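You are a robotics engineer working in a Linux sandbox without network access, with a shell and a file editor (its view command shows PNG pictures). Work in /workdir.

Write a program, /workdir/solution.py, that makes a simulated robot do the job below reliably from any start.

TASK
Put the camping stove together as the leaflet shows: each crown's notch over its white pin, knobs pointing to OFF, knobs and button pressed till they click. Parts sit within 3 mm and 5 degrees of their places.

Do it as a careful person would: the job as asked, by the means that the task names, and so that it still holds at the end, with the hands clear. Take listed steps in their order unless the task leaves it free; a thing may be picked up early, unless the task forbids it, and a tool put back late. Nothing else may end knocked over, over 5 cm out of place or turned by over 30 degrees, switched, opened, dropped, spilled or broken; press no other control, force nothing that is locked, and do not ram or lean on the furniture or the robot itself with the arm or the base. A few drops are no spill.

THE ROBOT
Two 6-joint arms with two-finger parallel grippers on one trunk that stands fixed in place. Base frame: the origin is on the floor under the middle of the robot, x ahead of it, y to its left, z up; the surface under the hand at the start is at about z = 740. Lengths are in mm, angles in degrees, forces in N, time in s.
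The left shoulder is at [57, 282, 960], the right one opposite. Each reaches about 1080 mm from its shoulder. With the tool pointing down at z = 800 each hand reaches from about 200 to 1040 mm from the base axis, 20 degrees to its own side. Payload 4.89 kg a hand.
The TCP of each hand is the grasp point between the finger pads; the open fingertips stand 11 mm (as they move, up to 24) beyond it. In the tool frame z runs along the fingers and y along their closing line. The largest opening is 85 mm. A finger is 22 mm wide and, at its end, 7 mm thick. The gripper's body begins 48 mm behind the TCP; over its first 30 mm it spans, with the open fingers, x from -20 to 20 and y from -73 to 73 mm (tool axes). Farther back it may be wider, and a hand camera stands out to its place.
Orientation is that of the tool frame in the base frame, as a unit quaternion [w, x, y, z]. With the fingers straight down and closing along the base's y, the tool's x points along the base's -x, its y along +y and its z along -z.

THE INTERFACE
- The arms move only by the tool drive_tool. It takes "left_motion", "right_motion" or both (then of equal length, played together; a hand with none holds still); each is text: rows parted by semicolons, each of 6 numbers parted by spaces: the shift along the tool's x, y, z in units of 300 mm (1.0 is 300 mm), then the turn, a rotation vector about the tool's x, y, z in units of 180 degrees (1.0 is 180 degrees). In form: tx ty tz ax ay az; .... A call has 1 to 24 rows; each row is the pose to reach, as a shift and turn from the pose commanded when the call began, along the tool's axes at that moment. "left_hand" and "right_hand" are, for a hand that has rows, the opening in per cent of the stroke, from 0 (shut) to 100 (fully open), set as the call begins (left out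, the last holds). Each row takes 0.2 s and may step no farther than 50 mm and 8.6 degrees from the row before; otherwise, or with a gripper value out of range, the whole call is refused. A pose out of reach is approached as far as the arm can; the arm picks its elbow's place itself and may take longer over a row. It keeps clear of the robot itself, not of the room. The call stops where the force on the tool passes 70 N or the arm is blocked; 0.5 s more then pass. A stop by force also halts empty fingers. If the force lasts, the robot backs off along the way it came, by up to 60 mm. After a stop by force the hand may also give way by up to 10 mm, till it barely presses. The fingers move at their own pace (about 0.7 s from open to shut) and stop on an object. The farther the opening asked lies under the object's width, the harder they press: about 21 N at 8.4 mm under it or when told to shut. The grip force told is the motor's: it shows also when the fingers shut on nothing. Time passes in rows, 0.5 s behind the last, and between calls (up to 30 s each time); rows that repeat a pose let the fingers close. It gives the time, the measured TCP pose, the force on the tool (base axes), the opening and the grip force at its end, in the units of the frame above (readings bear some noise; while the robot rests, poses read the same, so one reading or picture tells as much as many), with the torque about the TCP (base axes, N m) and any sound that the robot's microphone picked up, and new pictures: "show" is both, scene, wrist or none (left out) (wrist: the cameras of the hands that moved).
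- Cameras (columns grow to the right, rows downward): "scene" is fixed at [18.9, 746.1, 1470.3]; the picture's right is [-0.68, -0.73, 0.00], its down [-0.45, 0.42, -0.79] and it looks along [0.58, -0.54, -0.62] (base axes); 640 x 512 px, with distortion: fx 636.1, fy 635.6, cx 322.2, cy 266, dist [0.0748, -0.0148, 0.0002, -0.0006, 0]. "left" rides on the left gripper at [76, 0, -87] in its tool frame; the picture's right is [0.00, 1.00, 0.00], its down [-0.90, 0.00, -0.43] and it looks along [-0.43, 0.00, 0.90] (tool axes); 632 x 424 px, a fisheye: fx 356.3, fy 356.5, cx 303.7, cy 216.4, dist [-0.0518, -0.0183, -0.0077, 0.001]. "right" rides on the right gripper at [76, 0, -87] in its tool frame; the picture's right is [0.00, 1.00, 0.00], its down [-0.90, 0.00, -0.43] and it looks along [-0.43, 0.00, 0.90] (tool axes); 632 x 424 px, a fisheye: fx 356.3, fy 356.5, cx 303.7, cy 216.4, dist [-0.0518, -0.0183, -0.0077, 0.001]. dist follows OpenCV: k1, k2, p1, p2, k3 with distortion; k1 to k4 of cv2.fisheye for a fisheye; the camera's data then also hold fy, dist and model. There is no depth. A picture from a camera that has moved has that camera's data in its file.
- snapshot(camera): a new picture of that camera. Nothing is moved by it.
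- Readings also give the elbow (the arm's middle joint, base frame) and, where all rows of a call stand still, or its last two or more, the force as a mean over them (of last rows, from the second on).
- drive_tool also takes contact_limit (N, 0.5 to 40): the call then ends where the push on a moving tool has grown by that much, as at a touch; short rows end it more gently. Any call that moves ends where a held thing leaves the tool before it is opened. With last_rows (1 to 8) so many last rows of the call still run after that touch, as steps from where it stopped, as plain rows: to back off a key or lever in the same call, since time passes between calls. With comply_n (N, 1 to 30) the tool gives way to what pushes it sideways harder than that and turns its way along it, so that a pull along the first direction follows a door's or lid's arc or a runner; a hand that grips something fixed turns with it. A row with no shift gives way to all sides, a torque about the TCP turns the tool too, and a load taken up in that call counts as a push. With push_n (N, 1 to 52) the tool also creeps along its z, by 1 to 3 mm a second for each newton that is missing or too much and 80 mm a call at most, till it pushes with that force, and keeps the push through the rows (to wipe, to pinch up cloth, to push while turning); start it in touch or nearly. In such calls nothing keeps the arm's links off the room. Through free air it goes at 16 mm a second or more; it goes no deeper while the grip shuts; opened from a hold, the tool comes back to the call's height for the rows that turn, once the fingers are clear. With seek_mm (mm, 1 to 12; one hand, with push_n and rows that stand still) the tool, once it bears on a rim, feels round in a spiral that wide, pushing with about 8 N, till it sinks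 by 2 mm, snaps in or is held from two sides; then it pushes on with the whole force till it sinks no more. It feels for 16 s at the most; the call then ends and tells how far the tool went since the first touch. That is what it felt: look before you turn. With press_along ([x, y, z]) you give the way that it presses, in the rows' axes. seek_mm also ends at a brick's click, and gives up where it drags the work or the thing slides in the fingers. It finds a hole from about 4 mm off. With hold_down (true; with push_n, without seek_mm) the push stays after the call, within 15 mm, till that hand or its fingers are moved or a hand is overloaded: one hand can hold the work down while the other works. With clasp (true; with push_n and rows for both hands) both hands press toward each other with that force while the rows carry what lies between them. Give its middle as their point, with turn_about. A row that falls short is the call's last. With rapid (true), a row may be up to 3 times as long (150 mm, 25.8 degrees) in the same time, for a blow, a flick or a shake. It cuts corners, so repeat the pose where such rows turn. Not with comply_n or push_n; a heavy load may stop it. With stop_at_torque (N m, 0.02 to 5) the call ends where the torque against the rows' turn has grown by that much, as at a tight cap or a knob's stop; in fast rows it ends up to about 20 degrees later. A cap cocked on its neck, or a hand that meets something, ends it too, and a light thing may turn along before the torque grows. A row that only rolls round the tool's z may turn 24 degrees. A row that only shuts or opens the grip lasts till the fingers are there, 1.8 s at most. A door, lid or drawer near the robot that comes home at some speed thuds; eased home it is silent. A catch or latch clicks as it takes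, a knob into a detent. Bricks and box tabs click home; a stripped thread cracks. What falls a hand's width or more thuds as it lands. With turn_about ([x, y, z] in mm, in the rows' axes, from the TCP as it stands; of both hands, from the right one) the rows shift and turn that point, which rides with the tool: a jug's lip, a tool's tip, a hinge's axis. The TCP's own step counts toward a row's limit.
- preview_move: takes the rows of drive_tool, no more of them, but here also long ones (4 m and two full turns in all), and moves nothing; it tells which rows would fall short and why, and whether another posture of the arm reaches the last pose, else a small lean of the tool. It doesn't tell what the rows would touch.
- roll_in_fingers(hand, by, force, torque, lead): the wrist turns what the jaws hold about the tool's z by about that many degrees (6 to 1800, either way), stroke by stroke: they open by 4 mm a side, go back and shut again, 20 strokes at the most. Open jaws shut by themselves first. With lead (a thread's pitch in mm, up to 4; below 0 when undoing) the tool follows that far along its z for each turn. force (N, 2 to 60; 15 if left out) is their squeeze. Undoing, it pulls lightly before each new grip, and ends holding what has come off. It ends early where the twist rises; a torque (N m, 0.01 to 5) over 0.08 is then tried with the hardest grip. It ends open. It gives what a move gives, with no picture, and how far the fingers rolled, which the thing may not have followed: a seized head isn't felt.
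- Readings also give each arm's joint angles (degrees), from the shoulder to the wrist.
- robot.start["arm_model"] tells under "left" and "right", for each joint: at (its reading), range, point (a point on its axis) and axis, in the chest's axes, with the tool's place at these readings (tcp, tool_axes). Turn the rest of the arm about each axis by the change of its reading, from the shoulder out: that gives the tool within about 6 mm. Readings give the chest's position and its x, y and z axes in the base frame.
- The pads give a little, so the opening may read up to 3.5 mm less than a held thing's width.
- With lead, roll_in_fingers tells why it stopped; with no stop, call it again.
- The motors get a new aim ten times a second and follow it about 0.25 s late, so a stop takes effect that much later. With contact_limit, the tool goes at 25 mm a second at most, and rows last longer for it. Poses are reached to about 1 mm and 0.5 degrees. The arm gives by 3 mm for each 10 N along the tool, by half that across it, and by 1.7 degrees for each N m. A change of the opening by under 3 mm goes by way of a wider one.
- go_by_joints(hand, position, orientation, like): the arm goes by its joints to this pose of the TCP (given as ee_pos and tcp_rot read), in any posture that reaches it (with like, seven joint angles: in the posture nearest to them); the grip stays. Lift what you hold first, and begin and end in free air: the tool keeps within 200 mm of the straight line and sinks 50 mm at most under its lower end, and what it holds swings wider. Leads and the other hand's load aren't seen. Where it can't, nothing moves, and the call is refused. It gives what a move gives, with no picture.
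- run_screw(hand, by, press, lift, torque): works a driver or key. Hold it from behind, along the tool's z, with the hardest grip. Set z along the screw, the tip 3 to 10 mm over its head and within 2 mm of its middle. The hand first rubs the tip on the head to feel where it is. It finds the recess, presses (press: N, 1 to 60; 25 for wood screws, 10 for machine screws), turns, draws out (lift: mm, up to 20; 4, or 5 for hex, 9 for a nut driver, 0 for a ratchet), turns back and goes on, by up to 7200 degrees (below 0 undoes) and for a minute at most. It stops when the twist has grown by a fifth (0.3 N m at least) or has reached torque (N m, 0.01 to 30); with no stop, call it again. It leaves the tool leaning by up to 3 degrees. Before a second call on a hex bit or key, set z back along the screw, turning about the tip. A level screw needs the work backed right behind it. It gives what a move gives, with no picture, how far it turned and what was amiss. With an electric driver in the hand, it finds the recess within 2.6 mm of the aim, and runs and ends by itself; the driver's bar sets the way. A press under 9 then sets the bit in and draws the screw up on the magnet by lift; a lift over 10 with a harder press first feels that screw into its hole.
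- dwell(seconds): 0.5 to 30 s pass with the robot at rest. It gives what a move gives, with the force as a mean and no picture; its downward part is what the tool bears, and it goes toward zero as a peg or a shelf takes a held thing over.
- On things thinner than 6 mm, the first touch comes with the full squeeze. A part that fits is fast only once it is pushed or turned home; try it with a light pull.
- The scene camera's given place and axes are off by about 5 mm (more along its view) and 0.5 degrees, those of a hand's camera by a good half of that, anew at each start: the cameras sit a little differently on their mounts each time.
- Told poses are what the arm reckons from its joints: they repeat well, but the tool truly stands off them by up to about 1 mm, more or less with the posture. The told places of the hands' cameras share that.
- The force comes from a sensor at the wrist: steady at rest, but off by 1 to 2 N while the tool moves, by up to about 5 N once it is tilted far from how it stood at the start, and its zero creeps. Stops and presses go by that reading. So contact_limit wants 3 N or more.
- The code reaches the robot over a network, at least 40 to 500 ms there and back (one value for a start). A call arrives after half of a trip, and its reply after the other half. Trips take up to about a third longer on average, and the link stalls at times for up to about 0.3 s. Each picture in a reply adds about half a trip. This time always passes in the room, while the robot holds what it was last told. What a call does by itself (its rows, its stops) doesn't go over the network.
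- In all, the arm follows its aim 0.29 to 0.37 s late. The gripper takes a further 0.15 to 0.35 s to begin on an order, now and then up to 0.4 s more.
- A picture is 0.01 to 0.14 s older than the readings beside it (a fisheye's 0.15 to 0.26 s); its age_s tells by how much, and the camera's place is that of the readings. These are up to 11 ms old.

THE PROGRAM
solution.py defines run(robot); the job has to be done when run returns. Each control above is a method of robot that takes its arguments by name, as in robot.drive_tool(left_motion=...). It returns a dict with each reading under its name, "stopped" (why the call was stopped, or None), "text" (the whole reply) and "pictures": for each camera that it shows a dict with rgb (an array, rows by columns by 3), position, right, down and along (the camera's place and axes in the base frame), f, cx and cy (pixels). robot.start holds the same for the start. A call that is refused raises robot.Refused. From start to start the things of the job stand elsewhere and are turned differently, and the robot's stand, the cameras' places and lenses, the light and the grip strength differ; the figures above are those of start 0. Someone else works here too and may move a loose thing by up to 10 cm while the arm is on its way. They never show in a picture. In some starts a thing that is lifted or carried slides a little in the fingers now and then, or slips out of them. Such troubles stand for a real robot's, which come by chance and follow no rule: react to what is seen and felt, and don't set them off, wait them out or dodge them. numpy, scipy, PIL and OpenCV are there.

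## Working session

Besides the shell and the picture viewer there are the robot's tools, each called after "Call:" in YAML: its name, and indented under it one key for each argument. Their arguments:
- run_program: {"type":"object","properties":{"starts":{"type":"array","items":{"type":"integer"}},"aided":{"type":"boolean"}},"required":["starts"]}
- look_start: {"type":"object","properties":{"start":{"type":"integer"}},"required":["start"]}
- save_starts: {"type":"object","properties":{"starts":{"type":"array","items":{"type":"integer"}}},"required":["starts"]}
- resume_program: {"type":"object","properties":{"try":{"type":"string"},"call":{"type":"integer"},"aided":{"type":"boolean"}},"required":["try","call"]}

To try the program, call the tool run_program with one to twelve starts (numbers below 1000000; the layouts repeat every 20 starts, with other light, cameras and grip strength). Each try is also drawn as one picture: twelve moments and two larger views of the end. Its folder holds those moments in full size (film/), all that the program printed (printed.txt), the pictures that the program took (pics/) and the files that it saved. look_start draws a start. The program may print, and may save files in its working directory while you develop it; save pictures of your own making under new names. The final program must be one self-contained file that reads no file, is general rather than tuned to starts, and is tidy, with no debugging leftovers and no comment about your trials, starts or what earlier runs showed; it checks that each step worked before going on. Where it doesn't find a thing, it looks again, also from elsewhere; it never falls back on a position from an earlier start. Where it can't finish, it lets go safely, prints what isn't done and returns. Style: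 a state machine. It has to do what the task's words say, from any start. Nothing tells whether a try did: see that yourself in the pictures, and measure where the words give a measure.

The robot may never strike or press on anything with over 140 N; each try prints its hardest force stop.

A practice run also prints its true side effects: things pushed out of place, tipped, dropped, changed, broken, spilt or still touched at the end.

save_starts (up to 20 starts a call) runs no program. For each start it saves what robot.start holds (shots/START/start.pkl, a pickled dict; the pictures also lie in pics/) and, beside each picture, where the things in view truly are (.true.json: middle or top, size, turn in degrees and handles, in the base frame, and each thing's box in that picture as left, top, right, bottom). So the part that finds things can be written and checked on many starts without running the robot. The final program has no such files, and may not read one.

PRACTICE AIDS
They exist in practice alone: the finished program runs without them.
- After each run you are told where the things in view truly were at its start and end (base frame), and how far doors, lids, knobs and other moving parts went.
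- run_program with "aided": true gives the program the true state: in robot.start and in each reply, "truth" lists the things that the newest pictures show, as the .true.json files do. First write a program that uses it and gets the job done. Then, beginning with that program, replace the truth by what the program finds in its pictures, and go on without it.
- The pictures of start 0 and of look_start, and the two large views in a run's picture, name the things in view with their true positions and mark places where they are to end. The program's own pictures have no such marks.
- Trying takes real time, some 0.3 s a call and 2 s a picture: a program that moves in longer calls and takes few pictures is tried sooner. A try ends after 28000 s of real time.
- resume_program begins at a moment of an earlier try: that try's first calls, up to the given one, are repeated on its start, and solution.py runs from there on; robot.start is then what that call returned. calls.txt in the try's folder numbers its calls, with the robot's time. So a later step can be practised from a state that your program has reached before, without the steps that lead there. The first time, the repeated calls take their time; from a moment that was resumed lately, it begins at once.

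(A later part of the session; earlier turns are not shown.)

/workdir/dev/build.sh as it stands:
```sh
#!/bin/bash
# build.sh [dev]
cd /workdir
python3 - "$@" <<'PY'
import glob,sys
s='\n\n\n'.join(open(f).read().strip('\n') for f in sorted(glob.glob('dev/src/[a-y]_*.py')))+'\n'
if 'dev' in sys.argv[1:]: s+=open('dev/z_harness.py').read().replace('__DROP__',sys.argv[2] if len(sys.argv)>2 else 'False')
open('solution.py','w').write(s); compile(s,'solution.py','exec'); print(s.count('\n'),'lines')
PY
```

```bash
cd /workdir/dev/src; cat f_arm* g_plan*
```

```text
# --------------------------------------------------------------------------
# The arms
# --------------------------------------------------------------------------

STROKE = 85.0
ROW_SHIFT, ROW_TURN, ROWS_PER_CALL = 45.0, 8.0, 24
UPPER_ARM, FOREARM, WRIST_OFFSET, WRIST_LINK, TOOL_LENGTH = 425.0, 392.2, 134.0, 100.0, 242.0
ROLL_LIMIT = 165.0


@dataclass
class Posture:
    heading: float          # of the arm's plane
    roll: float             # of the hand against that plane
    spare: float            # how much farther the arm could stretch
    joints: np.ndarray      # the bends of the arm, from the hand to the elbow

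    def within(self, spare=4.0):
        return self.spare > spare and abs(self.roll) < ROLL_LIMIT


class Arm:
    """One arm with its gripper and camera. What is heard while it moves is told to the listener."""

    def __init__(self, robot, side, listener):
        self.robot, self.side, self.listener = robot, side, listener
        self.outward = 1 if side == "left" else -1
        self.shoulder = np.add(robot.start["arm_model"][side]["point"][0], robot.start["chest position"])
        self.camera, self.view = Camera(), None
        self.read(robot.start)

    def read(self, reply):
        self.tool = pose_at(reply[f"{self.side}_ee_pos"], rotation=Rotation.from_quat(
            np.roll(reply[f"{self.side}_tcp_rot"], -1)).as_matrix())
        self.opening = reply[f"{self.side}_opening"]
        self.force = np.array(reply.get(f"{self.side}_mean force") or reply[f"{self.side}_ft_force"])
        self.stopped = reply["stopped"]
        for sound in re.findall(r"\w+", " ".join(re.findall(r"heard:(.*)", reply["text"]))):
            self.listener(sound)
        picture = (reply.get("pictures") or {}).get(self.side)
        if picture is not None:
            self.view = View(picture, self.camera, self.tool, self.opening)

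    def posture(self, tool):
        """Inverse kinematics, as far as reach and clearance need it."""
        wrist = tool[:3, 3] - TOOL_LENGTH * tool[:3, 2]
        x, y, _ = wrist - self.shoulder
        heading = np.arctan2(y, x) + self.outward * np.arcsin(min(WRIST_OFFSET / np.hypot(x, y), 1))
        ahead = np.array([np.cos(heading), np.sin(heading), 0])
        across = np.array([-ahead[1], ahead[0], 0])
        link = unit(np.cross(tool[:3, 2], across))
        bend = wrist - WRIST_LINK * link
        forearm_end = bend + self.outward * WRIST_OFFSET * across
        forward, height = (forearm_end - self.shoulder) @ ahead, forearm_end[2] - self.shoulder[2]
        stretch = np.hypot(forward, height)
        rise = np.arctan2(height, forward) + np.arccos(np.clip(
            (UPPER_ARM ** 2 + stretch ** 2 - FOREARM ** 2) / (2 * UPPER_ARM * stretch), -1, 1))
        elbow = self.shoulder + UPPER_ARM * (np.cos(rise) * ahead + np.sin(rise) * UP)
        return Posture(np.degrees(heading),
                       np.degrees(np.arctan2(-link @ tool[:3, 1], -link @ tool[:3, 0])),
                       UPPER_ARM + FOREARM - stretch if forward > 60 else -np.inf,
                       np.array([tool[:3, 3] - 150 * tool[:3, 2], wrist, bend, forearm_end, elbow]))

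    def line(self, start, goal, shift):
        """Poses along a straight move; the hand turns the way round that its last joint allows."""
        ends = []
        for tool in (start, goal):
            posture, (yaw, lean) = self.posture(tool), yaw_and_lean(tool)
            facing = posture.heading + posture.roll
            ends.append(np.r_[tool[:3, 3], facing + wrapped(yaw - facing), lean])
        change, row_turn = ends[1] - ends[0], ROW_TURN / (1 + max(lean_of(start), lean_of(goal)) / 250)
        count = max(np.linalg.norm(change[:3]) / shift, np.linalg.norm(change[3:]) / row_turn, 1)
        return [tool_pose(row[:3], row[3], row[4:])
                for row in np.linspace(*ends, int(np.ceil(count)) + 1)[1:]]

    def path(self, start, goals, shift=ROW_SHIFT):
        return [tool for leg in zip([start, *goals], goals) for tool in self.line(*leg, shift)]

    def motion(self, poses):
        """The drive_tool argument that takes the hand through these poses."""
        local = [inverse(self.tool) @ tool for tool in poses]
        rows = [np.r_[tool[:3, 3] / 300, turn_vector(tool[:3, :3]) / 180] for tool in local]
        return {f"{self.side}_motion": ";".join(" ".join(f"{v:.6f}" for v in row) for row in rows)}

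    def move(self, *goals, shift=ROW_SHIFT, opening=None, rest=0, look=False, **options):
        """Moves through the goals and rests for some rows. Tells whether nothing stopped it."""
        poses = self.path(self.tool, goals, shift) or [self.tool]
        poses += poses[-1:] * max(rest, 2 * look)
        if opening is not None:
            options[f"{self.side}_hand"] = float(np.clip(100 * opening / STROKE, 0, 100))
        while poses:
            rows, poses = poses[:ROWS_PER_CALL], poses[ROWS_PER_CALL:]
            show = {"show": "wrist"} if look and not poses else {}
            self.read(self.robot.drive_tool(**self.motion(rows), **options, **show))
            if self.stopped:
                return False
        return True


# --------------------------------------------------------------------------
# The table, and planning on it
# --------------------------------------------------------------------------

CARRY_Z = 950.0
APPROACH = 60.0             # height over a grip or a goal from which the hand comes straight down
LINK_RADIUS = 55.0
STEEPEST_LEAN = 68.0
RELEASE_GAP = 14.0
CONVINCING = 0.38           # least quality of a fit that counts as a sighting
PLAUSIBLE = 0.24            # the same for a part that is known to be there
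FAINT = 0.14                # the same for a part that may lie half hidden or in deep shade


class World:
    """What stands on the table."""

    def __init__(self):
        self.stove = self.leaflet = self.room = None
        self.parts = [Part(*step) for step in LEAFLET_STEPS]

    def fixtures(self):
        return [(model, pose) for model, pose in ((STOVE, self.stove), (LEAFLET, self.leaflet))
                if pose is not None]

    def solids(self, *without):
        return self.fixtures() + [(part.kind.model, part.pose) for part in self.parts
                                  if part.pose is not None and part not in without]

    def scene(self, *without):
        return self.solids(*without) + [(TABLE, TABLE_POSE)]

    def loose(self, *without):
        """The scene less the stove and what is in place on it."""
        done = [part for part in self.parts if part.done]
        return [solid for solid in self.scene(*done, *without) if solid[0] is not STOVE]

    def assembly(self):
        """The model of the stove with the parts that are in place."""
        added = [shape.placed(inverse(self.stove) @ part.pose)
                 for part in self.parts if part.done for shape in part.kind.model.shapes]
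        return Model(*STOVE.shapes, *added, pitch=2.0)

    def sightings(self, views, kinds, area):
        """Fits of upright parts of these kinds on the table and on the stove, each with its kind."""
        mosaic = Mosaic(views, area, 2.5, self.fixtures())
        covered = [np.all(np.abs(apply(inverse(pose), np.c_[mosaic.cells, mosaic.cells[:, 0]])
                                 - model.middle)[:, :2] < (model.high - model.middle)[:2], axis=1)
                   for model, pose in self.fixtures()]
        levels = ((TABLE_Z, ~np.any(covered, axis=0), 8), (self.stove[2, 3], covered[0], 3))
        return [(kind, examine(views, kind, match.pose, self.scene()))
                for kind, (level, allowed, count) in itertools.product(kinds, levels)
                for match in mosaic.matches(kind.pattern, level, kind.radius + 10, count=count, allowed=allowed)]

    def find(self, views, parts, area=WORK_AREA):
        """Looks for parts that stand upright; those not found are left without a pose."""
        for part in parts:
            part.pose = None
        sightings = self.sightings(views, {part.kind for part in parts}, area)
        for kind, found in sorted(sightings, key=lambda sighting: -sighting[1].quality):
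            taken = any(gap_between(part.pose, found.pose) < 20 for part in self.parts
                        if part.pose is not None and not (part.done and part.kind is not kind))
            missing = [part for part in parts if part.kind is kind and part.pose is None]
            if missing and not taken and found.quality > CONVINCING:
                missing[0].pose = found.pose

    def evidence(self, views, part):
        return [Evidence(view, part.kind.model.shapes[0].material, self.scene(part), self.room_at)
                for view in views]

    def study(self, views, part, lead):
        """Fits a part that may lie in any way at about this point."""
        kind, near = part.kind, pose_at(lead)
        starts = [found.pose for _, found in self.sightings(views, [kind], around(near, 2 * kind.radius + 30))
                  if gap_between(found.pose, near) < kind.radius + 10]
        starts += [pose @ pose_at(kind.model.high[2] * UP, rotation=DOWN) for pose in starts]
        starts += likely_poses(self.evidence(views, part), kind, lead)
        return fit_fallen(views, kind, starts, self.scene(part))

    def pair_twins(self):
        """Of two like parts, gives each to the nearer place."""
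        for a, b in itertools.combinations([part for part in self.parts if not part.done], 2):
            if a.kind is b.kind and b.pose is not None and (a.pose is None or (
                    (a.pose - b.pose)[:2, 3] @ (a.seat(self.stove) - b.seat(self.stove))[:2, 3] < 0)):
                a.pose, b.pose = b.pose, a.pose

    def topmost(self, part):
        """The part itself, or the last of the later ones that lie over its seat."""
        later = self.parts[self.parts.index(part) + 1:]
        return [part, *(other for other in later if other.pose is not None
                        and gap_between(other.pose, part.seat(self.stove)) < 30)][-1]

    def in_place(self, part, shift=2.5, angle=3.5, proud=0.0):
        """Whether a part is within these bounds of its seat, or stands up to so much proud of it."""
        off = inverse(part.seat(self.stove)) @ part.pose
        off[2, 3] -= np.clip(off[2, 3], 0, proud)
        turned = wrapped(yaw_of(off), part.kind.period) if part.kind.period else 0
        return np.linalg.norm(off[:3, 3]) < shift and max(tilt_of(off), abs(turned)) < angle

    def move_stove(self, pose):
        for part in self.parts:
            if part.done:
                part.pose = pose @ inverse(self.stove) @ part.pose
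        self.stove = pose

    def map_room(self, views):
        """Notes how far each place is from whatever is neither bare table nor a known thing."""
        mosaic = Mosaic(views, WORK_AREA, 5.0, [])
        free = np.any([(likeness[:, WOOD] > 0.3) & (weight[:, 0] > 0.003)
                       for likeness, weight in mosaic.sights(TABLE_Z)], axis=0)
        cells = np.c_[mosaic.cells, np.full(len(free), TABLE_Z)]
        for model, pose in self.solids():
            free |= np.all(np.abs(apply(inverse(pose), cells) - model.middle)[:, :2]
                           < (model.high - model.middle)[:2] + 15, axis=1)
        free = cv2.morphologyEx(free.reshape(mosaic.shape).astype(np.uint8), cv2.MORPH_CLOSE, np.ones((3, 3)))
        self.room = mosaic.pitch * cv2.distanceTransform(np.pad(free[1:-1, 1:-1], 1), cv2.DIST_L2, 5)

    def room_at(self, points):
        cells = np.clip(np.round((points[:, :2] - WORK_AREA[0]) / 5), 0, np.array(self.room.shape) - 1)
        return self.room[tuple(cells.astype(int).T)]

    def clearance(self, arm, tool, opening, solids, load=None):
        """How near the hand, its load (model, pose in the tool frame) and the arm come to the solids."""
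        moving = [(hand_model(opening), tool)] + ([(load[0], tool @ load[1])] if load else [])
        joints = arm.posture(tool).joints
        links = np.vstack([np.linspace(a, b, 6) for a, b in zip(joints, joints[1:])])
        nearest = 40.0
        for model, pose in solids:
            if links[:, 2].min() - LINK_RADIUS < pose[2, 3] + model.high[2] + nearest:
                nearest = min(nearest, model.distance(apply(inverse(pose), links)).min() - LINK_RADIUS)
            for thing, place in moving:
                apart = np.linalg.norm(apply(pose, model.middle) - apply(place, thing.middle))
                if apart < model.extent + thing.extent + nearest:
                    nearest = min(nearest, separation((model, pose), (thing, place), nearest))
        return nearest

    def effort(self, arm, tool, width, opening, solids):
        """The cost of bringing a hand down to a pose where it holds this width; infinite if it can't be done."""
        low, back = arm.posture(tool), backed(tool, APPROACH)
        spare = min(arm.posture(high).spare for high in (back, raised(tool, APPROACH)))
        if not low.within(8) or spare < 6 or self.clearance(arm, tool, width, [(TABLE, TABLE_POSE)]) < 0:
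            return np.inf
        passed = [tool, backed(tool, APPROACH / 2), back] if lean_of(tool) > 20 else [tool]
        clearance = min(self.clearance(arm, each, opening, solids) for each in passed)
        skin = apply(tool, hand_model(opening).skin)
        room = self.room_at(skin[skin[:, 2] < TABLE_Z + 200]).min(initial=30)
        return np.inf if clearance < 1.5 else (
            3 * max(0, 1 - clearance / 25) ** 2 + 0.8 * (1 - room / 30) + (abs(low.roll) / 170) ** 2
            + max(0, 1 - spare / 30) + max(0, low.spare - 590) / 25)

    def vantage(self, arm, tool):
        """The nearest pose, higher or towards the shoulder, that the arm reaches clear of everything."""
        inward = unit((arm.shoulder - tool[:3, 3]) * (1, 1, 0))
        for pull, rise in sorted(grid(range(0, 400, 10), range(0, 120, 20)), key=lambda step: step @ (1, 1.5)):
            drawn = shifted(tool, pull * inward + rise * UP)
            if arm.posture(drawn).spare > 10 and self.clearance(arm, drawn, STROKE, self.solids()) > 30:
                return drawn
        return within_reach(arm, raised(tool, 100))

    def free_spots(self, arms, part):
        """Places on the table where both hands can easily handle a part, the best first."""
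        points = np.c_[grid(np.arange(300, 900, 20), np.arange(-300, 400, 20)), np.full(30 * 35, TABLE_Z)]
        room = self.room_at(points) + 20
        for model, pose in self.solids(part):
            room = np.minimum(room, model.distance(apply(inverse(pose), points))
                              + (0 if model in (STOVE, LEAFLET) else 20))
        room -= part.kind.radius
        stretch = np.max([np.linalg.norm(points[:, :2] - arm.shoulder[:2], axis=1) for arm in arms], axis=0)
        worth = np.minimum(room, 90) - np.maximum(stretch - 780, 0) - 0.02 * np.linalg.norm(
            points - part.seat(self.stove)[:3, 3], axis=1)
        spots = []
        for index in np.argsort(-worth):
            if room[index] > 30 and all(np.linalg.norm(points[index] - spot) > 70 for spot in spots):
                spots.append(points[index])
        return spots[:4]

    def beside(self, part):
        """The solids that are in the way when a part is handled at its place on the stove."""
        stack = [other for other in self.parts if other.place == part.place and (other.done or other is part)]
        return [solid for solid in self.solids(*stack) if solid[0] is not STOVE]


@dataclass
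class Plan:
    arm: "Arm"
    grip: Grip
    goal: np.ndarray        # for the part: in the stove's frame if seating, else in the base frame
    seating: bool
    cost: float


def lean_cost(tool):
    return np.inf if lean_of(tool) > STEEPEST_LEAN else (max(0, lean_of(tool) - 26) / 25) ** 2


def alike(first, second):
    step = step_between(first, second)
    return np.linalg.norm(step[:3]) < 10 and np.linalg.norm(step[3:]) < 20


def fits_round(kind, grip):
    """Whether the open hand is clear of the very part that it is to grip."""
    return separation((hand_model(grip.opening), grip.tool), (kind.model, np.eye(4))) > 2


def ways_down(kind, grip):
    """Poses over a level in which a held part may be let go, with their costs.

    Where the hand can't lean enough to stand the part up, it stands it on an edge from which it tips upright.
    """
    slants = [0, *(abs(grip.pitch) - lean for lean in (30, 45, 60) if 5 < abs(grip.pitch) - lean <= 70)]
    for slant in slants:
        rotation = (DOWN @ grip.tool[:3, :3].T if grip.rough
                    else turn(np.copysign(slant, grip.pitch) * grip.tool[:3, 1]))
        pose = pose_at(-(kind.model.skin @ rotation[2]).min() * UP, rotation=rotation)
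        yield pose, (slant / 30) ** 2 + lean_cost(pose @ grip.tool)


def plan_transfer(world, arms, part, seating, failures):
    """The cheapest way to take a part to its seat, or else to a free spot, by no grip that has failed."""
    kind, pose, seat = part.kind, settled(part.pose), part.seat(world.stove)
    at_start = world.beside(part) if gap_between(pose, seat) < 6 and tilt_of(pose) < 10 else world.solids(part)
    if seating:
        goals = [seat @ pose_at(yaw=yaw) for yaw in np.arange(0, 360, kind.period or 15)]
        at_goal, options = world.beside(part), [grip for grip in kind.grips if abs(grip.pitch) < 20]
    else:
        goals = [pose_at(spot, yaw) for spot in world.free_spots(arms, part) for yaw in range(0, 360, 45)]
        at_goal, options = world.solids(part), kind.grips
        if kind.clicks and part.lifted:
            options += rough_grips(kind, pose, 0 if part.doubtful else 20)

    best = Plan(None, None, None, seating, np.inf)
    picks = [(grip.cost + lean_cost(pose @ grip.tool), index, False, arm, grip)
             for index, (arm, grip) in enumerate(itertools.product(arms, options))]
    heapq.heapify(picks)
    while picks and picks[0][0] < best.cost - 0.15:
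        cost, index, checked, arm, grip = heapq.heappop(picks)
        start = pose @ grip.tool
        if not checked:
            if fits_round(kind, grip) and not any(arm is other and alike(start, tool) for other, tool in failures):
                cost += world.effort(arm, start, grip.width, grip.opening, at_start)
                heapq.heappush(picks, (cost, index, True, arm, grip))
            continue
        for (way, way_cost), goal in itertools.product(ways_down(kind, grip), goals):
            end = goal @ way @ grip.tool
            total = cost + way_cost + gap_between(start, end) / 2000
            if total < best.cost:
                total += abs(arm.posture(end).roll - arm.posture(start).roll) / 400
                total += world.effort(arm, end, grip.width, grip.width + RELEASE_GAP, at_goal)
            if total < best.cost:
                best = Plan(arm, grip, inverse(world.stove) @ goal if seating else goal @ way, seating, total)
    return best


def plan_part(world, arms, part, due, failures):
    """Straight to the seat if the part is due, stands level and that goes well, else to a free spot."""
    relay_cost, plans = 2.0, []
    if due and stands_level(part.pose) and not part.doubtful:
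        plans.append(plan_transfer(world, arms, part, True, failures))
    if not plans or plans[0].cost >= 5:
        plans.append(plan_transfer(world, arms, part, False, failures))
    best = min(plans, key=lambda plan: plan.cost + relay_cost * (not plan.seating))
    return best if np.isfinite(best.cost) else None


def within_reach(arm, tool):
    """The pose, drawn towards the shoulder as far as the arm needs."""
    inward = unit((arm.shoulder - tool[:3, 3]) * (1, 1, 0))
    for pull in range(0, 400, 5):
        if arm.posture(shifted(tool, pull * inward)).spare > 10:
            return shifted(tool, pull * inward)
    return tool


def plan_route(world, arm, goal, opening, load=None, without=()):
    """Waypoints to a pose over the things on the table, drawn back from the leaflet as needed."""
    solids = world.scene(*without)
    routes = [[goal]] if gap_between(arm.tool, goal) < 130 else []
    lowest, highest = sorted((arm.tool[2, 3], goal[2, 3]))
    for height in [highest, highest + 25] * bool(load) + [max(CARRY_Z, lowest)]:
        overhead = [within_reach(arm, raised(tool, max(0, height - tool[2, 3]))) for tool in (arm.tool, goal)]
        routes.append([*overhead, goal])
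    for back in (80, 160, 240, 320):
        drawn = [shifted(tool, (-np.clip(tool[0, 3] - 400, 0, back), 0, 0)) for tool in overhead]
        routes.append([overhead[0], *drawn, overhead[1], goal])

    wanted = min([25] + [world.clearance(arm, tool, opening, solids, load) - 2 for tool in (arm.tool, goal)])
    best, least_risk = None, np.inf
    for route in routes:
        risk = 0.0
        for tool in arm.path(arm.tool, route, 30):
            risk += max(0, wanted - world.clearance(arm, tool, opening, solids, load))
            risk += 0 if arm.posture(tool).spare > 0 else 5
        if risk < least_risk:
            best, least_risk = route, risk
        if risk == 0:
            break
    return best
```

```bash
cd /workdir/dev/src; cat h_job*; cat ../z_harness.py
```

```text
# --------------------------------------------------------------------------
# The job
# --------------------------------------------------------------------------

LOOKOUTS = ((420, 130), (720, 130), (720, 450), (420, 450))     # x, and y towards the arm's own side
LOOKOUT_Z = 1080.0
LOOKOUT_YAWS = (0, 70, -70)
PARKING = (400, 540)
ENTRY = 26.0                # height over its seat at which a part is lined up
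TOUCH = 5.0
PRESS_FORCE = 14.0
STIFFNESS = 2.4             # of the arm, in N per mm
MOST_TRIES = 12


class State(Enum):
    SURVEY = auto()
    CALIBRATE = auto()
    CHOOSE = auto()
    SEARCH = auto()
    STUDY = auto()
    APPROACH = auto()
    GRASP = auto()
    CARRY = auto()
    ALIGN = auto()
    SEAT = auto()
    PRESS = auto()
    SET_DOWN = auto()
    RELEASE = auto()
    CHECK = auto()
    PUSH = auto()
    REVIEW = auto()
    FINISH = auto()
    END = auto()


class Job:
    """The state machine: each state is the method of its name, and returns the next state."""

    def __init__(self, robot):
        self.robot, self.world = robot, World()
        self.part = self.plan = None
        self.arms = [Arm(robot, side, self.hear) for side in ("left", "right")]
        self.views = [arm.view for arm in self.arms]
        self.rounds = self.reviews = 0
        self.hold = None            # the held part's pose in the tool frame
        self.width = None           # the opening that it was gripped with
        self.goal = None            # where it is being put
        self.leads = []             # points where a part that is being searched for may lie
        self.failures = []          # (arm, tool pose) of grips that failed
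        self.misses = 0             # times that the held part didn't go in
        self.pushes = 0             # times that it was pushed after letting go
        self.free_force = None      # the force reading just before a touch

    def run(self):
        state = State.SURVEY
        while state is not State.END:
            try:
                state = getattr(self, state.name.lower())()
            except Exception as trouble:
                print(f"Can't go on in {state.name}: {trouble!r}")
                state = State.END if state is State.FINISH else State.FINISH
        undone = [part.name for part in self.world.parts if not part.done]
        print(f"Not done: {', '.join(undone)}." if undone else "The stove is put together.")

    # -- Moving and looking ------------------------------------------------

    @property
    def arm(self):
        return self.plan.arm

    def hear(self, sound):
        if self.part is not None and sound in ("snap", "click", "pop"):
            self.part.clicked = sound != "pop"

    def park(self, arm):
        place = tool_pose((PARKING[0], arm.outward * PARKING[1], LOOKOUT_Z))
        if gap_between(arm.tool, place) > 20:
            arm.move(*plan_route(self.world, arm, place, round(arm.opening)), rest=1)

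    def travel(self, arm, goal, opening=STROKE):
        """Takes an empty hand to a pose, the other one out of its way, and takes a picture."""
        self.park(self.arms[arm is self.arms[0]])
        route = plan_route(self.world, arm, goal, opening)
        return arm.move(*route, opening=opening, rest=3, look=True)

    def look_round(self):
        """Pictures of the whole table, each round from other sides than the last."""
        yaw, views = LOOKOUT_YAWS[self.rounds % len(LOOKOUT_YAWS)], []
        self.rounds += 1
        for arm, (x, y) in itertools.product(self.arms, LOOKOUTS):
            lookout = tool_pose((x, arm.outward * y, LOOKOUT_Z), arm.outward * yaw)
            if self.travel(arm, self.world.vantage(arm, lookout)):
                views.append(arm.view)
        return views

    def look_over(self, arm, point, height, rolls, standoff=0.0):
        """Pictures from over a point or from a little short of it, the hand turned by each of the rolls."""
        views = []
        for roll in rolls:
            lookout = tool_pose((*point[:2], height))
            lookout = tool_pose(lookout[:3, 3], arm.posture(lookout).heading + roll) @ pose_at((standoff, 0, 0))
            if self.travel(arm, self.world.vantage(arm, lookout)):
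                views.append(arm.view)
        return views

    def nearest_arm(self, pose):
        return min(self.arms, key=lambda arm: np.linalg.norm(arm.shoulder - pose[:3, 3]))

    def held(self):
        return [] if self.hold is None else [(self.part.kind.model, self.arm.tool @ self.hold)]

    def holding(self):
        return self.arm.opening > max(self.width / 2, self.width - 8)

    def stove_in(self, view, others=()):
        """The stove's pose as this view shows it; None if it isn't where it was."""
        others = [*others, *self.world.loose(self.part)]
        found = fit([view], self.world.assembly(), self.world.stove, others,
                    leeway((1.5, 1.5, 0.7, 0.1, 0.1, 0.3)), 3.0)
        return found.pose if found.support > 0.3 and found.count > 30 else None

    def anchored(self, views, others=()):
        """The views, their places corrected by how they show the stove."""
        for view in views:
            stove = self.stove_in(view, others)
            if stove is not None:
                view.tool = self.world.stove @ inverse(stove) @ view.tool
        return views

    def inspect(self, part, views):
        """Measures the pose of a part that should be about where it was put. Tells whether it was seen."""
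        prior = leeway((3, 3, 2, 3, 3, 5 if part.kind.period else 0.01))
        found = fit_part(views, part.kind, part.pose, self.world.scene(part), prior, 3.0)
        if found.quality > CONVINCING:
            part.pose = found.pose
        return found.quality > CONVINCING

    def refind_stove(self, arm):
        """Looks for the stove from above, also with a part in the hand. Tells whether it was found."""
        for roll in (0, 60, -60):
            lookout = tool_pose((*self.world.stove[:2, 3], LOOKOUT_Z))
            lookout = self.world.vantage(arm, tool_pose(lookout[:3, 3], arm.posture(lookout).heading + roll))
            if arm.move(*plan_route(self.world, arm, lookout, round(arm.opening)), rest=3, look=True):
                stove = find_stove([arm.view], self.world.assembly(), self.held())
                if stove is not None:
                    self.world.move_stove(stove)
                    return True
        return False

    def lose_part(self):
        """Notes that the part fell from the hand."""
        self.part.pose, self.hold = self.arm.tool @ self.hold, None
        self.arm.move(raised(self.arm.tool, 30), rest=3)
        return State.SEARCH

    def ease_off(self):
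        """Takes the push off the tool."""
        push = self.arm.force[2] - self.free_force[2]
        self.arm.move(raised(self.arm.tool, max(0, push - 1) / STIFFNESS), rest=1)

    def height_left(self):
        return (self.arm.tool @ self.hold)[2, 3] - self.goal[2, 3]

    # -- States ------------------------------------------------------------

    def survey(self):
        """Finds the stove, and the leaflet that stands near it."""
        self.views += self.look_round()
        if self.rounds == 1:
            for arm in self.arms:
                balance_colours(arm.camera, [view for view in self.views if view.camera is arm.camera])
        self.world.stove = find_stove(self.views)
        if self.world.stove is not None:
            self.world.leaflet = find_leaflet(self.views, self.world.stove)
        if self.world.leaflet is None and self.rounds < len(LOOKOUT_YAWS):
            return State.SURVEY
        return State.FINISH if self.world.stove is None else State.CALIBRATE

    def calibrate(self):
        """Calibrates the cameras on the stove, then finds the parts."""
        middle = apply(self.world.stove, (-30, 0, 0))
        for arm in reversed(self.arms):
            self.views += self.look_over(arm, middle, CARRY_Z, (-90, 0, 90))
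        self.world.stove = calibrate(self.views, self.world.stove)
        self.world.find(self.views, self.world.parts)
        self.world.pair_twins()
        self.world.map_room(self.views)
        self.views.clear()
        return State.CHOOSE

    def choose(self):
        """Takes up the leaflet's next step, and plans how to hold and where to take its part."""
        due = next((part for part in self.world.parts if not part.done), None)
        if due is None:
            return State.REVIEW
        part = self.part = self.world.topmost(due)
        part.done = False
        part.tries += 1
        if part.tries > MOST_TRIES:
            return State.FINISH
        if part.pose is None:
            return State.SEARCH
        self.plan = plan_part(self.world, self.arms, part, part is due, self.failures)
        if self.plan is None:
            self.failures.clear()
        return State.SEARCH if self.plan is None else State.APPROACH

    def search(self):
        """Looks for the part round where it was last seen; with no such place, all over the table."""
        part, world = self.part, self.world
        if part.pose is None:
            area, views = WORK_AREA, self.look_round()
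            world.find(views, [other for other in world.parts if not other.done])
            world.pair_twins()
        else:
            area = around(part.pose, 320)
            views = self.look_over(self.nearest_arm(part.pose), part.pose[:3, 3], LOOKOUT_Z - 80, (-110, 0, 110), 70)
            world.find(views, [part], area)
        if part.pose is not None and not part.lifted and not part.doubtful:
            return State.CHOOSE
        self.leads = [] if part.pose is None else [apply(part.pose, part.kind.model.middle)]
        self.leads += clumps(world.evidence(views, part), part.kind.model, area, 2)
        part.pose = None
        return State.STUDY

    def study(self):
        """Looks closely at each lead from all sides, till one shows how the part lies."""
        best = Fit(None, quality=FAINT)
        for lead in self.leads:
            views = self.look_over(self.nearest_arm(pose_at(lead)), lead, lead[2] + 120, (-150, -50, 50, 150), 60)
            best = max(best, self.world.study(views, self.part, lead), key=lambda found: found.quality)
            if best.quality > CONVINCING:
                break
        self.part.pose, self.part.doubtful = best.pose, best.quality < CONVINCING
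        return State.CHOOSE

    def approach(self):
        """Brings the hand over the part, and makes sure of where the part is."""
        part, grip, expected = self.part, self.plan.grip, settled(self.part.pose)
        above = backed(expected @ grip.tool, APPROACH)
        if not self.travel(self.arm, above, grip.opening) or not alike(self.arm.tool, above):
            self.failures.append((self.arm, expected @ grip.tool))
            return State.CHOOSE
        if grip.rough:
            return State.GRASP
        found = examine([self.arm.view], part.kind, expected, self.world.scene(part))
        if found.quality < (FAINT if part.lifted and not self.plan.seating else CONVINCING):
            self.failures.append((self.arm, expected @ grip.tool))
            return State.SEARCH
        spin = yaw_of(inverse(expected) @ found.pose)
        turned = wrapped(spin, part.kind.period or 360)
        part.pose = found.pose @ pose_at(yaw=turned - spin)
        return State.GRASP if gap_between(part.pose, expected) < 8 and abs(turned) < 15 else State.CHOOSE

    def grasp(self):
        """Comes down gently, shuts the fingers and checks the width between them."""
        arm, part, grip = self.arm, self.part, self.plan.grip
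        at_grip = settled(part.pose) @ grip.tool
        arm.move(backed(at_grip, APPROACH - 15))
        arm.move(at_grip, shift=4, rest=2, contact_limit=TOUCH)
        if np.linalg.norm(arm.tool[:3, 3] - at_grip[:3, 3]) < 3.5:
            arm.move(opening=0, rest=4)
            if abs(arm.opening - grip.width) < (0.35 * grip.width if grip.rough else 2.5):
                self.hold, self.width, part.lifted = inverse(grip.tool), arm.opening, True
                self.misses = self.pushes = 0
                return State.CARRY
            arm.move(opening=grip.opening, rest=4)
        arm.move(backed(at_grip, APPROACH))
        self.failures.append((arm, at_grip))
        return State.SEARCH

    def carry(self):
        """Lifts the part and takes it over its goal."""
        arm, plan = self.arm, self.plan
        self.goal = self.world.stove @ plan.goal if plan.seating else plan.goal
        above = raised(self.goal @ inverse(self.hold), APPROACH)
        if arm.tool[2, 3] < (self.part.pose @ plan.grip.tool)[2, 3] + 10:
            arm.move(raised(arm.tool, APPROACH), shift=15)
        if self.holding() and not arm.stopped:
            load = (self.part.kind.model, self.hold)
            route = plan_route(self.world, arm, above, plan.grip.width, load, [self.part])
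            arm.move(*route, shift=30, rest=3, look=plan.seating)
        if arm.stopped:
            arm.move(rest=4, look=True)
        if not self.holding():
            return self.lose_part()
        if gap_between(arm.tool, above) > 5:
            self.misses += 1
            return State.CARRY if self.misses < 3 else State.FINISH
        return State.ALIGN if plan.seating else State.SET_DOWN

    def align(self):
        """Lines the part up over its seat, by how one picture shows both."""
        arm, part, grip = self.arm, self.part, self.plan.grip
        for _ in range(5):
            found = find_hold(arm.view, part.kind, grip, self.hold, self.world.scene(part))
            if found.quality < PLAUSIBLE:
                return self.put_back()
            self.hold = inverse(arm.tool) @ found.pose
            slid = step_between(np.eye(4), self.hold @ grip.tool)
            if np.linalg.norm(slid[:3]) > 11 or np.linalg.norm(slid[3:]) > 14:
                return self.put_back()
            stove = self.stove_in(arm.view, self.held())
            if stove is None:
                self.misses += 1
                return State.CARRY if self.misses < 4 and self.refind_stove(arm) else self.put_back()
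            self.goal = stove @ self.plan.goal
            if not part.kind.period and self.height_left() < ENTRY + 5:
                self.goal = self.goal @ pose_at(yaw=yaw_of(found.pose) - yaw_of(self.goal))
            step = step_between(found.pose, raised(self.goal, ENTRY))
            if np.linalg.norm(step[:2]) < 1.5 and abs(step[2]) < 5 and np.linalg.norm(step[3:]) < 2.5:
                break
            arm.move(raised(self.goal @ inverse(self.hold), ENTRY), shift=12, rest=3, look=True)
            if not self.holding() or arm.stopped:
                arm.move(rest=4, look=True)
                if not self.holding():
                    return self.lose_part()
        return State.SEAT

    def put_back(self):
        """Changes the plan so that the part goes back to where it lay, to be gripped anew."""
        self.plan = Plan(self.arm, self.plan.grip, levelled(self.part.pose), False, 0.0)
        self.misses = 0
        return State.CARRY

    def seat(self):
        """Lowers the part till it bears, and checks that it has come all the way down."""
        arm, seated = self.arm, self.goal @ inverse(self.hold)
        arm.move(raised(seated, ENTRY - 3), rest=2)
        self.free_force = arm.force
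        arm.move(raised(seated, -4), shift=2, contact_limit=TOUCH)
        arm.move(rest=2)
        if not self.holding():
            return self.lose_part()
        if self.part.kind.clicks:
            return State.PRESS
        return State.RELEASE if self.height_left() < 2.5 else self.try_again()

    def try_again(self):
        """After a part has come down on a rim."""
        self.misses += 1
        if self.misses > 2 and self.height_left() < 5:
            return State.RELEASE
        self.arm.move(raised(self.goal @ inverse(self.hold), ENTRY + 10), shift=8, rest=3, look=True)
        return State.ALIGN if self.misses < 4 else self.put_back()

    def press_down(self):
        """Goes down in small steps till the part has clicked and bears, or the push is as hard as need be."""
        for _ in range(14):
            push = self.arm.force[2] - self.free_force[2]
            if push > (TOUCH if self.part.clicked else PRESS_FORCE) or not self.arm.move(
                    raised(self.arm.tool, -2), shift=1, rest=3):
                break

    def press(self):
        """Presses the held knob or button onto its stem, feeling for the hole if it stands on top."""
        self.press_down()
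        if not self.part.clicked and self.height_left() > 5 and self.misses and self.holding():
            self.ease_off()
            self.arm.move(rest=2, push_n=PRESS_FORCE - 2, seek_mm=4, press_along=list(-self.arm.tool[2, :3]))
        if not self.holding():
            return self.lose_part()
        if self.part.clicked or self.height_left() < 5:
            return State.RELEASE
        self.ease_off()
        return self.try_again()

    def set_down(self):
        """Puts the part on the table."""
        self.free_force = self.arm.force
        self.arm.move(raised(self.goal @ inverse(self.hold), -12), shift=3, contact_limit=TOUCH)
        self.arm.move(rest=2)
        return State.RELEASE

    def release(self):
        """Lets go, and rises clear of the part."""
        self.ease_off()
        held, self.hold = self.arm.tool @ self.hold, None
        self.part.pose = self.goal if self.plan.seating else pose_at((*held[:2, 3], self.goal[2, 3]), yaw_of(held))
        self.arm.move(opening=round(self.width + RELEASE_GAP), rest=4)
        self.arm.move(raised(self.arm.tool, APPROACH), shift=15, rest=3, look=True)
        return State.CHECK if stands_level(self.goal) and not self.part.doubtful else State.SEARCH

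    def check(self):
        """Looks at how the part has come to rest; in doubt, also from two other sides."""
        part, world, expected = self.part, self.world, self.part.pose
        solid = [(part.kind.model, expected)]
        views = self.anchored([self.arm.view], solid) if self.plan.seating else [self.arm.view]
        if not self.inspect(part, views) or (self.plan.seating and not world.in_place(part)):
            more = self.look_over(self.arm, expected[:3, 3], expected[2, 3] + 130, (-70, 70))
            part.pose = expected
            if not self.inspect(part, views + self.anchored(more, solid)):
                return State.SEARCH
        if not self.plan.seating:
            part.pose = levelled(part.pose)
            return State.CHOOSE
        if part.kind.clicks and not part.clicked:
            return State.PUSH if self.pushes < 2 and world.in_place(part, 3.0, 6.0, 8.0) else State.CHOOSE
        part.done = world.in_place(part, 2.8, 4.3)
        return State.CHOOSE

    def push(self):
        """Presses a knob or button that sits on its stem home with the shut fingers."""
        arm, part = self.arm, self.part
        self.pushes += 1
        facing = (self.goal @ self.plan.grip.tool)[:3, :3]
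        top = pose_at(apply(part.pose, part.kind.model.high[2] * UP), rotation=facing)
        on_top = top @ pose_at(-fingertip(0) * UP)
        if self.travel(arm, raised(on_top, APPROACH), 0):
            arm.move(raised(on_top, 12), shift=10, rest=2)
            self.free_force = arm.force
            arm.move(raised(on_top, -8), shift=2, contact_limit=TOUCH)
            self.press_down()
            arm.move(raised(on_top, APPROACH), shift=15)
            arm.move(opening=STROKE / 2, rest=4, look=True)
        part.pose = self.goal
        return State.CHECK

    def review(self):
        """A last look at the whole stove; a part that is no longer in its place is done again."""
        world, views = self.world, []
        self.reviews += 1
        for y, roll in ((-SIDE_Y, -40), (SIDE_Y, 40)):
            point = apply(world.stove, (-20, y, 0))
            views += self.anchored(self.look_over(self.nearest_arm(pose_at(point)), point, CARRY_Z, (roll, -roll)))
        for part in world.parts:
            last = part.pose
            if self.inspect(part, best_views(views, last, [])):
                part.done = world.in_place(part, 3.5, 6.0)
            part.pose = last if part.done else part.pose
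        return State.FINISH if self.reviews > 2 or all(part.done for part in world.parts) else State.CHOOSE

    def finish(self):
        """Puts down what is still held, and takes the hands away."""
        if self.hold is not None:
            self.arm.move(raised(self.arm.tool, TABLE_Z - self.arm.tool[2, 3]), shift=5, contact_limit=TOUCH)
            self.arm.move(opening=round(self.width + RELEASE_GAP), rest=4)
            self.arm.move(raised(self.arm.tool, APPROACH), shift=15)
            self.hold = None
        for arm in self.arms:
            self.park(arm)
        return State.END


def run(robot):
    Job(robot).run()


# ---- development harness ----
import pickle, time, traceback
_LOG=open('log.txt','w'); _SHOTS=[]; _CTX={'state':'','truth':{}, 'n':0,'job':None}
np.set_printoptions(precision=1,suppress=True,linewidth=220)
def log(*a): print(*a,file=_LOG,flush=True)
_NAMES={'drip dish':'drip dish','pan support':'pan support','large burner crown':'large crown','small burner crown':'small crown','large burner cover':'large cover','small burner cover':'small cover','stove knob':'knob','igniter button':'igniter button','camping stove':'stove'}
def _tr(name,pose,period=360):
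    ts=[t for t in _CTX['last'] if _NAMES.get(t['name'])==name]
    if not ts or pose is None: return '-'
    t=min(ts,key=lambda t:np.linalg.norm(np.array(t['centre'][:2])-pose[:2,3]))
    if name=='stove': q=pose_at((*t['centre'][:2],802),t['yaw']+90)@pose_at((-10,0,0))
    else: q=pose_at((*t['centre'][:2],t['foot_top_z'][0]),t['yaw']+90)
    return 'err%s yaw %.1f tilt %.1f/%s'%(pose[:3,3]-q[:3,3],wrapped(yaw_of(pose)-yaw_of(q),period) if period else 0,tilt_of(pose),t['tilt'])
def _f(f): return 'sup %.2f q %.2f n %d'%(f.support,f.quality,f.count)
class _Spy:
    def __init__(s,r): s.r=r; s.start=r.start; s.Refused=r.Refused; _CTX['last']=r.start.get('truth') or []; s.keep(r.start)
    def keep(s,rep):
        for side,p in (rep.get('pictures') or {}).items():
            if side=='scene': continue
            j=_CTX['job']
            _SHOTS.append(dict(call=_CTX['n'],side=side,state=_CTX['state'],tcp=np.array(rep[side+'_ee_pos']),quat=np.array(rep[side+'_tcp_rot']),opening=rep[side+'_opening'],truth=rep.get('truth'),
                **{k:p[k] for k in('f','fy','cx','cy','dist')}))
            _CTX['last']=rep.get('truth') or []
            if _CTX['state'] not in('search','study'): _CTX['all']={}
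            _CTX.setdefault('all',{}).update({(t['name'],round(t['centre'][0]/10),round(t['centre'][1]/10)):t for t in _CTX['last']})
    def drive_tool(s,**k):
        rep=s.r.drive_tool(**k); _CTX['n']+=1; s.keep(rep)
        side='left' if 'left_motion' in k else 'right'
        extra=[l[:110] for l in rep['text'].split('\n') if not l.startswith(('left','right','chest','clock'))]
        log('   #%d t%.0f'%(_CTX['n'],rep['clock']),side[0],'rows',k[side+'_motion'].count(';')+1,{a:b for a,b in k.items() if 'motion' not in a} or '',np.array(rep[side+'_ee_pos']),'F',np.array(rep.get(side+'_mean force') or rep[side+'_ft_force']),'op',rep[side+'_opening'],extra or '')
        return rep
_examine,_find_hold,_calibrate=examine,find_hold,calibrate
def examine(views,kind,pose,others):
    f=_examine(views,kind,pose,others)
    if len(views)==1 or f.quality>.22: log('      examine',kind.name,f.pose[:3,3],_f(f),_tr(kind.name,f.pose,kind.period) if len(views)==1 else '')
    return f
def find_hold(view,kind,grip,hold,others):
    f=_find_hold(view,kind,grip,hold,others); log('      hold',_f(f),'slid',step_between(np.eye(4),inverse(view.tool)@f.pose@grip.tool),_tr(kind.name,f.pose,kind.period)); return f
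def calibrate(views,stove):
    s=_calibrate(views,stove); log('      stove',s[:3,3],'%.2f'%yaw_of(s),_tr('stove',s),*[np.round(step_between(NOMINAL_MOUNT,a.camera.mount)*[1,1,1,10,10,10],1) for a in _CTX['job'].arms]); return s
_fit=fit
def fit(views,model,pose,others,prior,doubt):
    f=_fit(views,model,pose,others,prior,doubt); _CTX['fit']=f; return f
class _Job(Job):
    def stove_in(s,view,others=()):
        r=Job.stove_in(s,view,others); f=_CTX['fit']
        if _CTX['state']!='review': log('      stove_in',_f(f),step_between(s.world.stove,f.pose),_tr('stove',f.pose))
        return r
    def try_again(s): log('      MISS left %.1f'%s.height_left(),s.arm.force-s.free_force); return Job.try_again(s)
    def ease_off(s): log('      left %.1f'%s.height_left(),s.arm.force-s.free_force); return Job.ease_off(s)
    def put_back(s): log('      PUT BACK'); return Job.put_back(s)
    def lose_part(s): log('      LOST'); return Job.lose_part(s)
    def inspect(s,part,views):
        r=Job.inspect(s,part,views); f=_CTX['fit']; log('      inspect',part.name,len(views),_f(f),step_between(part.seat(s.world.stove),f.pose),_tr(part.kind.name,f.pose,part.kind.period)); return r
_STATES=[]
_DROP=__DROP__
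if _DROP:
    _dropped=set(); _move=Arm.move
    def _dmove(a,*goals,**k):
        j=_CTX['job']
        if j and _CTX['state']=='carry' and k.get('shift')==30 and j.part.name not in _dropped and (_DROP is True or j.part.name in _DROP):
            _dropped.add(j.part.name); rng=np.random.default_rng(int(a.tool[0,3]*10))
            poses=a.path(a.tool,goals,30); i=int(len(poses)*rng.uniform(0.3,0.9)); i=min(i,len(poses)-1)
            if i: _move(a,*poses[:i])
            _move(a,*poses[i:i+3],opening=j.plan.grip.width+8); log('      DROPPED at',apply(inverse(j.world.stove),(a.tool@j.hold)[:3,3]))
            _move(a,opening=0,rest=4); return False
        return _move(a,*goals,**k)
    Arm.move=_dmove; MOST_TRIES=7
    _finish=Job.finish
    def _dfinish(s):
        if s.part is not None and not s.part.done and s.hold is None:
            log('      SKIPPED'); s.world.parts.remove(s.part); s.part=None; return State.CHOOSE
        return _finish(s)
    Job.finish=_dfinish
_study=World.study
def _lstudy(w,views,part,lead):
    f=_study(w,views,part,lead); T=[t for t in _CTX['all'].values() if _NAMES.get(t['name'])==part.kind.name]
    t=min(T,key=lambda t:np.linalg.norm(t['centre']-lead)) if T else None
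    if f.pose is None: log('      study nothing'); return f
    m=apply(f.pose,part.kind.model.middle)
    log('      study',len(views),_f(f),'at',apply(inverse(w.stove),m),'tilt %.0f'%tilt_of(f.pose),'TRUE',t and (m-t['centre'],t['tilt'])); return f
World.study=_lstudy
def _wrap(name):
    m=getattr(Job,name)
    def w(s):
        _CTX['state']=name; t=time.process_time()
        log(name.upper(),s.part.name if s.part else '')
        _STATES.append((_CTX['n'],name,copy.deepcopy(dict(stove=s.world.stove,leaflet=s.world.leaflet,parts=[(p.pose,p.done) for p in s.world.parts],part=s.part and s.part.name,hold=s.hold,goal=s.goal,
            cams=[(a.camera.mount,a.camera.wood) for a in s.arms],plan=s.part and s.plan and (s.plan.arm.side,s.part.kind.grips.index(s.plan.grip) if s.plan.grip in s.part.kind.grips else None,s.plan.goal,s.plan.seating)))))
        r=m(s)
        if name=='choose' and r is State.APPROACH: log('      plan',s.plan.arm.side,'pitch',s.plan.grip.pitch,'w',s.plan.grip.width,'seating',s.plan.seating,'cost %.1f'%s.plan.cost,'ROUGH'*s.plan.grip.rough,'lean %.0f slant %.0f'%(lean_of(s.part.pose@s.plan.grip.tool),tilt_of(s.plan.goal)),s.part.pose[:3,3])
        if time.process_time()-t>3: log('      cpu %.0f'%(time.process_time()-t))
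        _CTX.setdefault('seq',[]).append(name)
        return r
    setattr(_Job,name,w)
for _s in State:
    if _s is not State.END: _wrap(_s.name.lower())
def run(robot):
    j=_Job(_Spy(robot)); _CTX['job']=j
    try: j.run()
    except Exception: log(traceback.format_exc()); print(traceback.format_exc()[-400:])
    finally: pickle.dump((_SHOTS,_STATES),open('meta.pkl','wb'))
    q=_CTX['seq']; print('calls',_CTX['n'],{k:q.count(k) for k in('search','study','approach','grasp','align','set_down')})
```

```bash
cd /workdir; bash dev/build.sh dev; cat dev/sm.py; cat dev/pl.sh; ls runs | tail -8
```

```text
2057 lines
import sys,glob,re
AB=dict(CHOOSE='',APPROACH='a',GRASP='g',CARRY='c',ALIGN='l',SEAT='s',PRESS='p',RELEASE='r',CHECK='k',SEARCH='?',SET_DOWN='d',REVIEW='R',FINISH='F',SURVEY='S',CALIBRATE='C',PUSH='P',STUDY='y')
for pat in sys.argv[1:]:
  for d in sorted(glob.glob('/workdir/runs/'+pat)):
    seq={}; cur=None; order=[]
    for l in open(d+'/log.txt'):
        if l[0].isupper() and l.split()[0].isupper():
            st=l.split()[0]; name=l[len(st):].strip()
            if st=='CHOOSE': continue
            cur=name; seq.setdefault(cur,''); seq[cur]+=AB.get(st,'<'+st+'>')
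        elif 'MISS' in l: seq[cur]+='(M%s)'%l.split()[2]
        elif 'SKIPPED' in l: seq[cur]+='(SKIP)'
        elif l.startswith('      study') and 'tilt' in l: seq[cur]+='(t%s/%s)'%(re.search(r'tilt (\d+)',l)[1],l.split()[-1].strip(')'))
        elif 'PUT BACK' in l: seq[cur]+='(B)'
        elif 'LOST' in l: seq[cur]+='(LOST)'
        elif 'Traceback' in l: seq[cur]+='(CRASH)'
        elif l.startswith('   #') and 'stopped' in l and 'as much as was asked' not in l: seq[cur]+='(STOP%s)'%l.split()[0]
        elif l.startswith('   #') and 'heard' in l and 'snap' not in l: seq[cur]+='(%s)'%re.search(r"heard: [^']*",l).group(0)
    print(d.split('/')[-1],'; '.join('%s: %s'%(k,v) for k,v in seq.items() if v.rstrip('RF') not in('agclsrk','agclsprk','SC')))
#!/bin/bash
# pl.sh run "part name" [calls]  : the log lines of one part
awk -v n="$2" '/^[A-Z_]+ /{s=$1; p=(substr($0,length($1)+2)==n); if(p&&s!="CHOOSE")printf "%s\n",s; next} p' /workdir/runs/$1/log.txt | { if [ -z "$3" ]; then grep -v '^   #'; else cat; fi; } | sed -e 's/stopped in row \([0-9]*\).*as was asked.*/touch@\1/' -e 's/  */ /g' -e 's/\.[0-9]\{6,\}//g' | awk '/^[A-Z_]+$/{pre=pre $0 " "; next}{print pre $0; pre=""}END{print pre}' | cut -c1-190
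013_start18
014_start40
014_start41
014_start43
014_start46
015_start43
016_start13
016_start14
```

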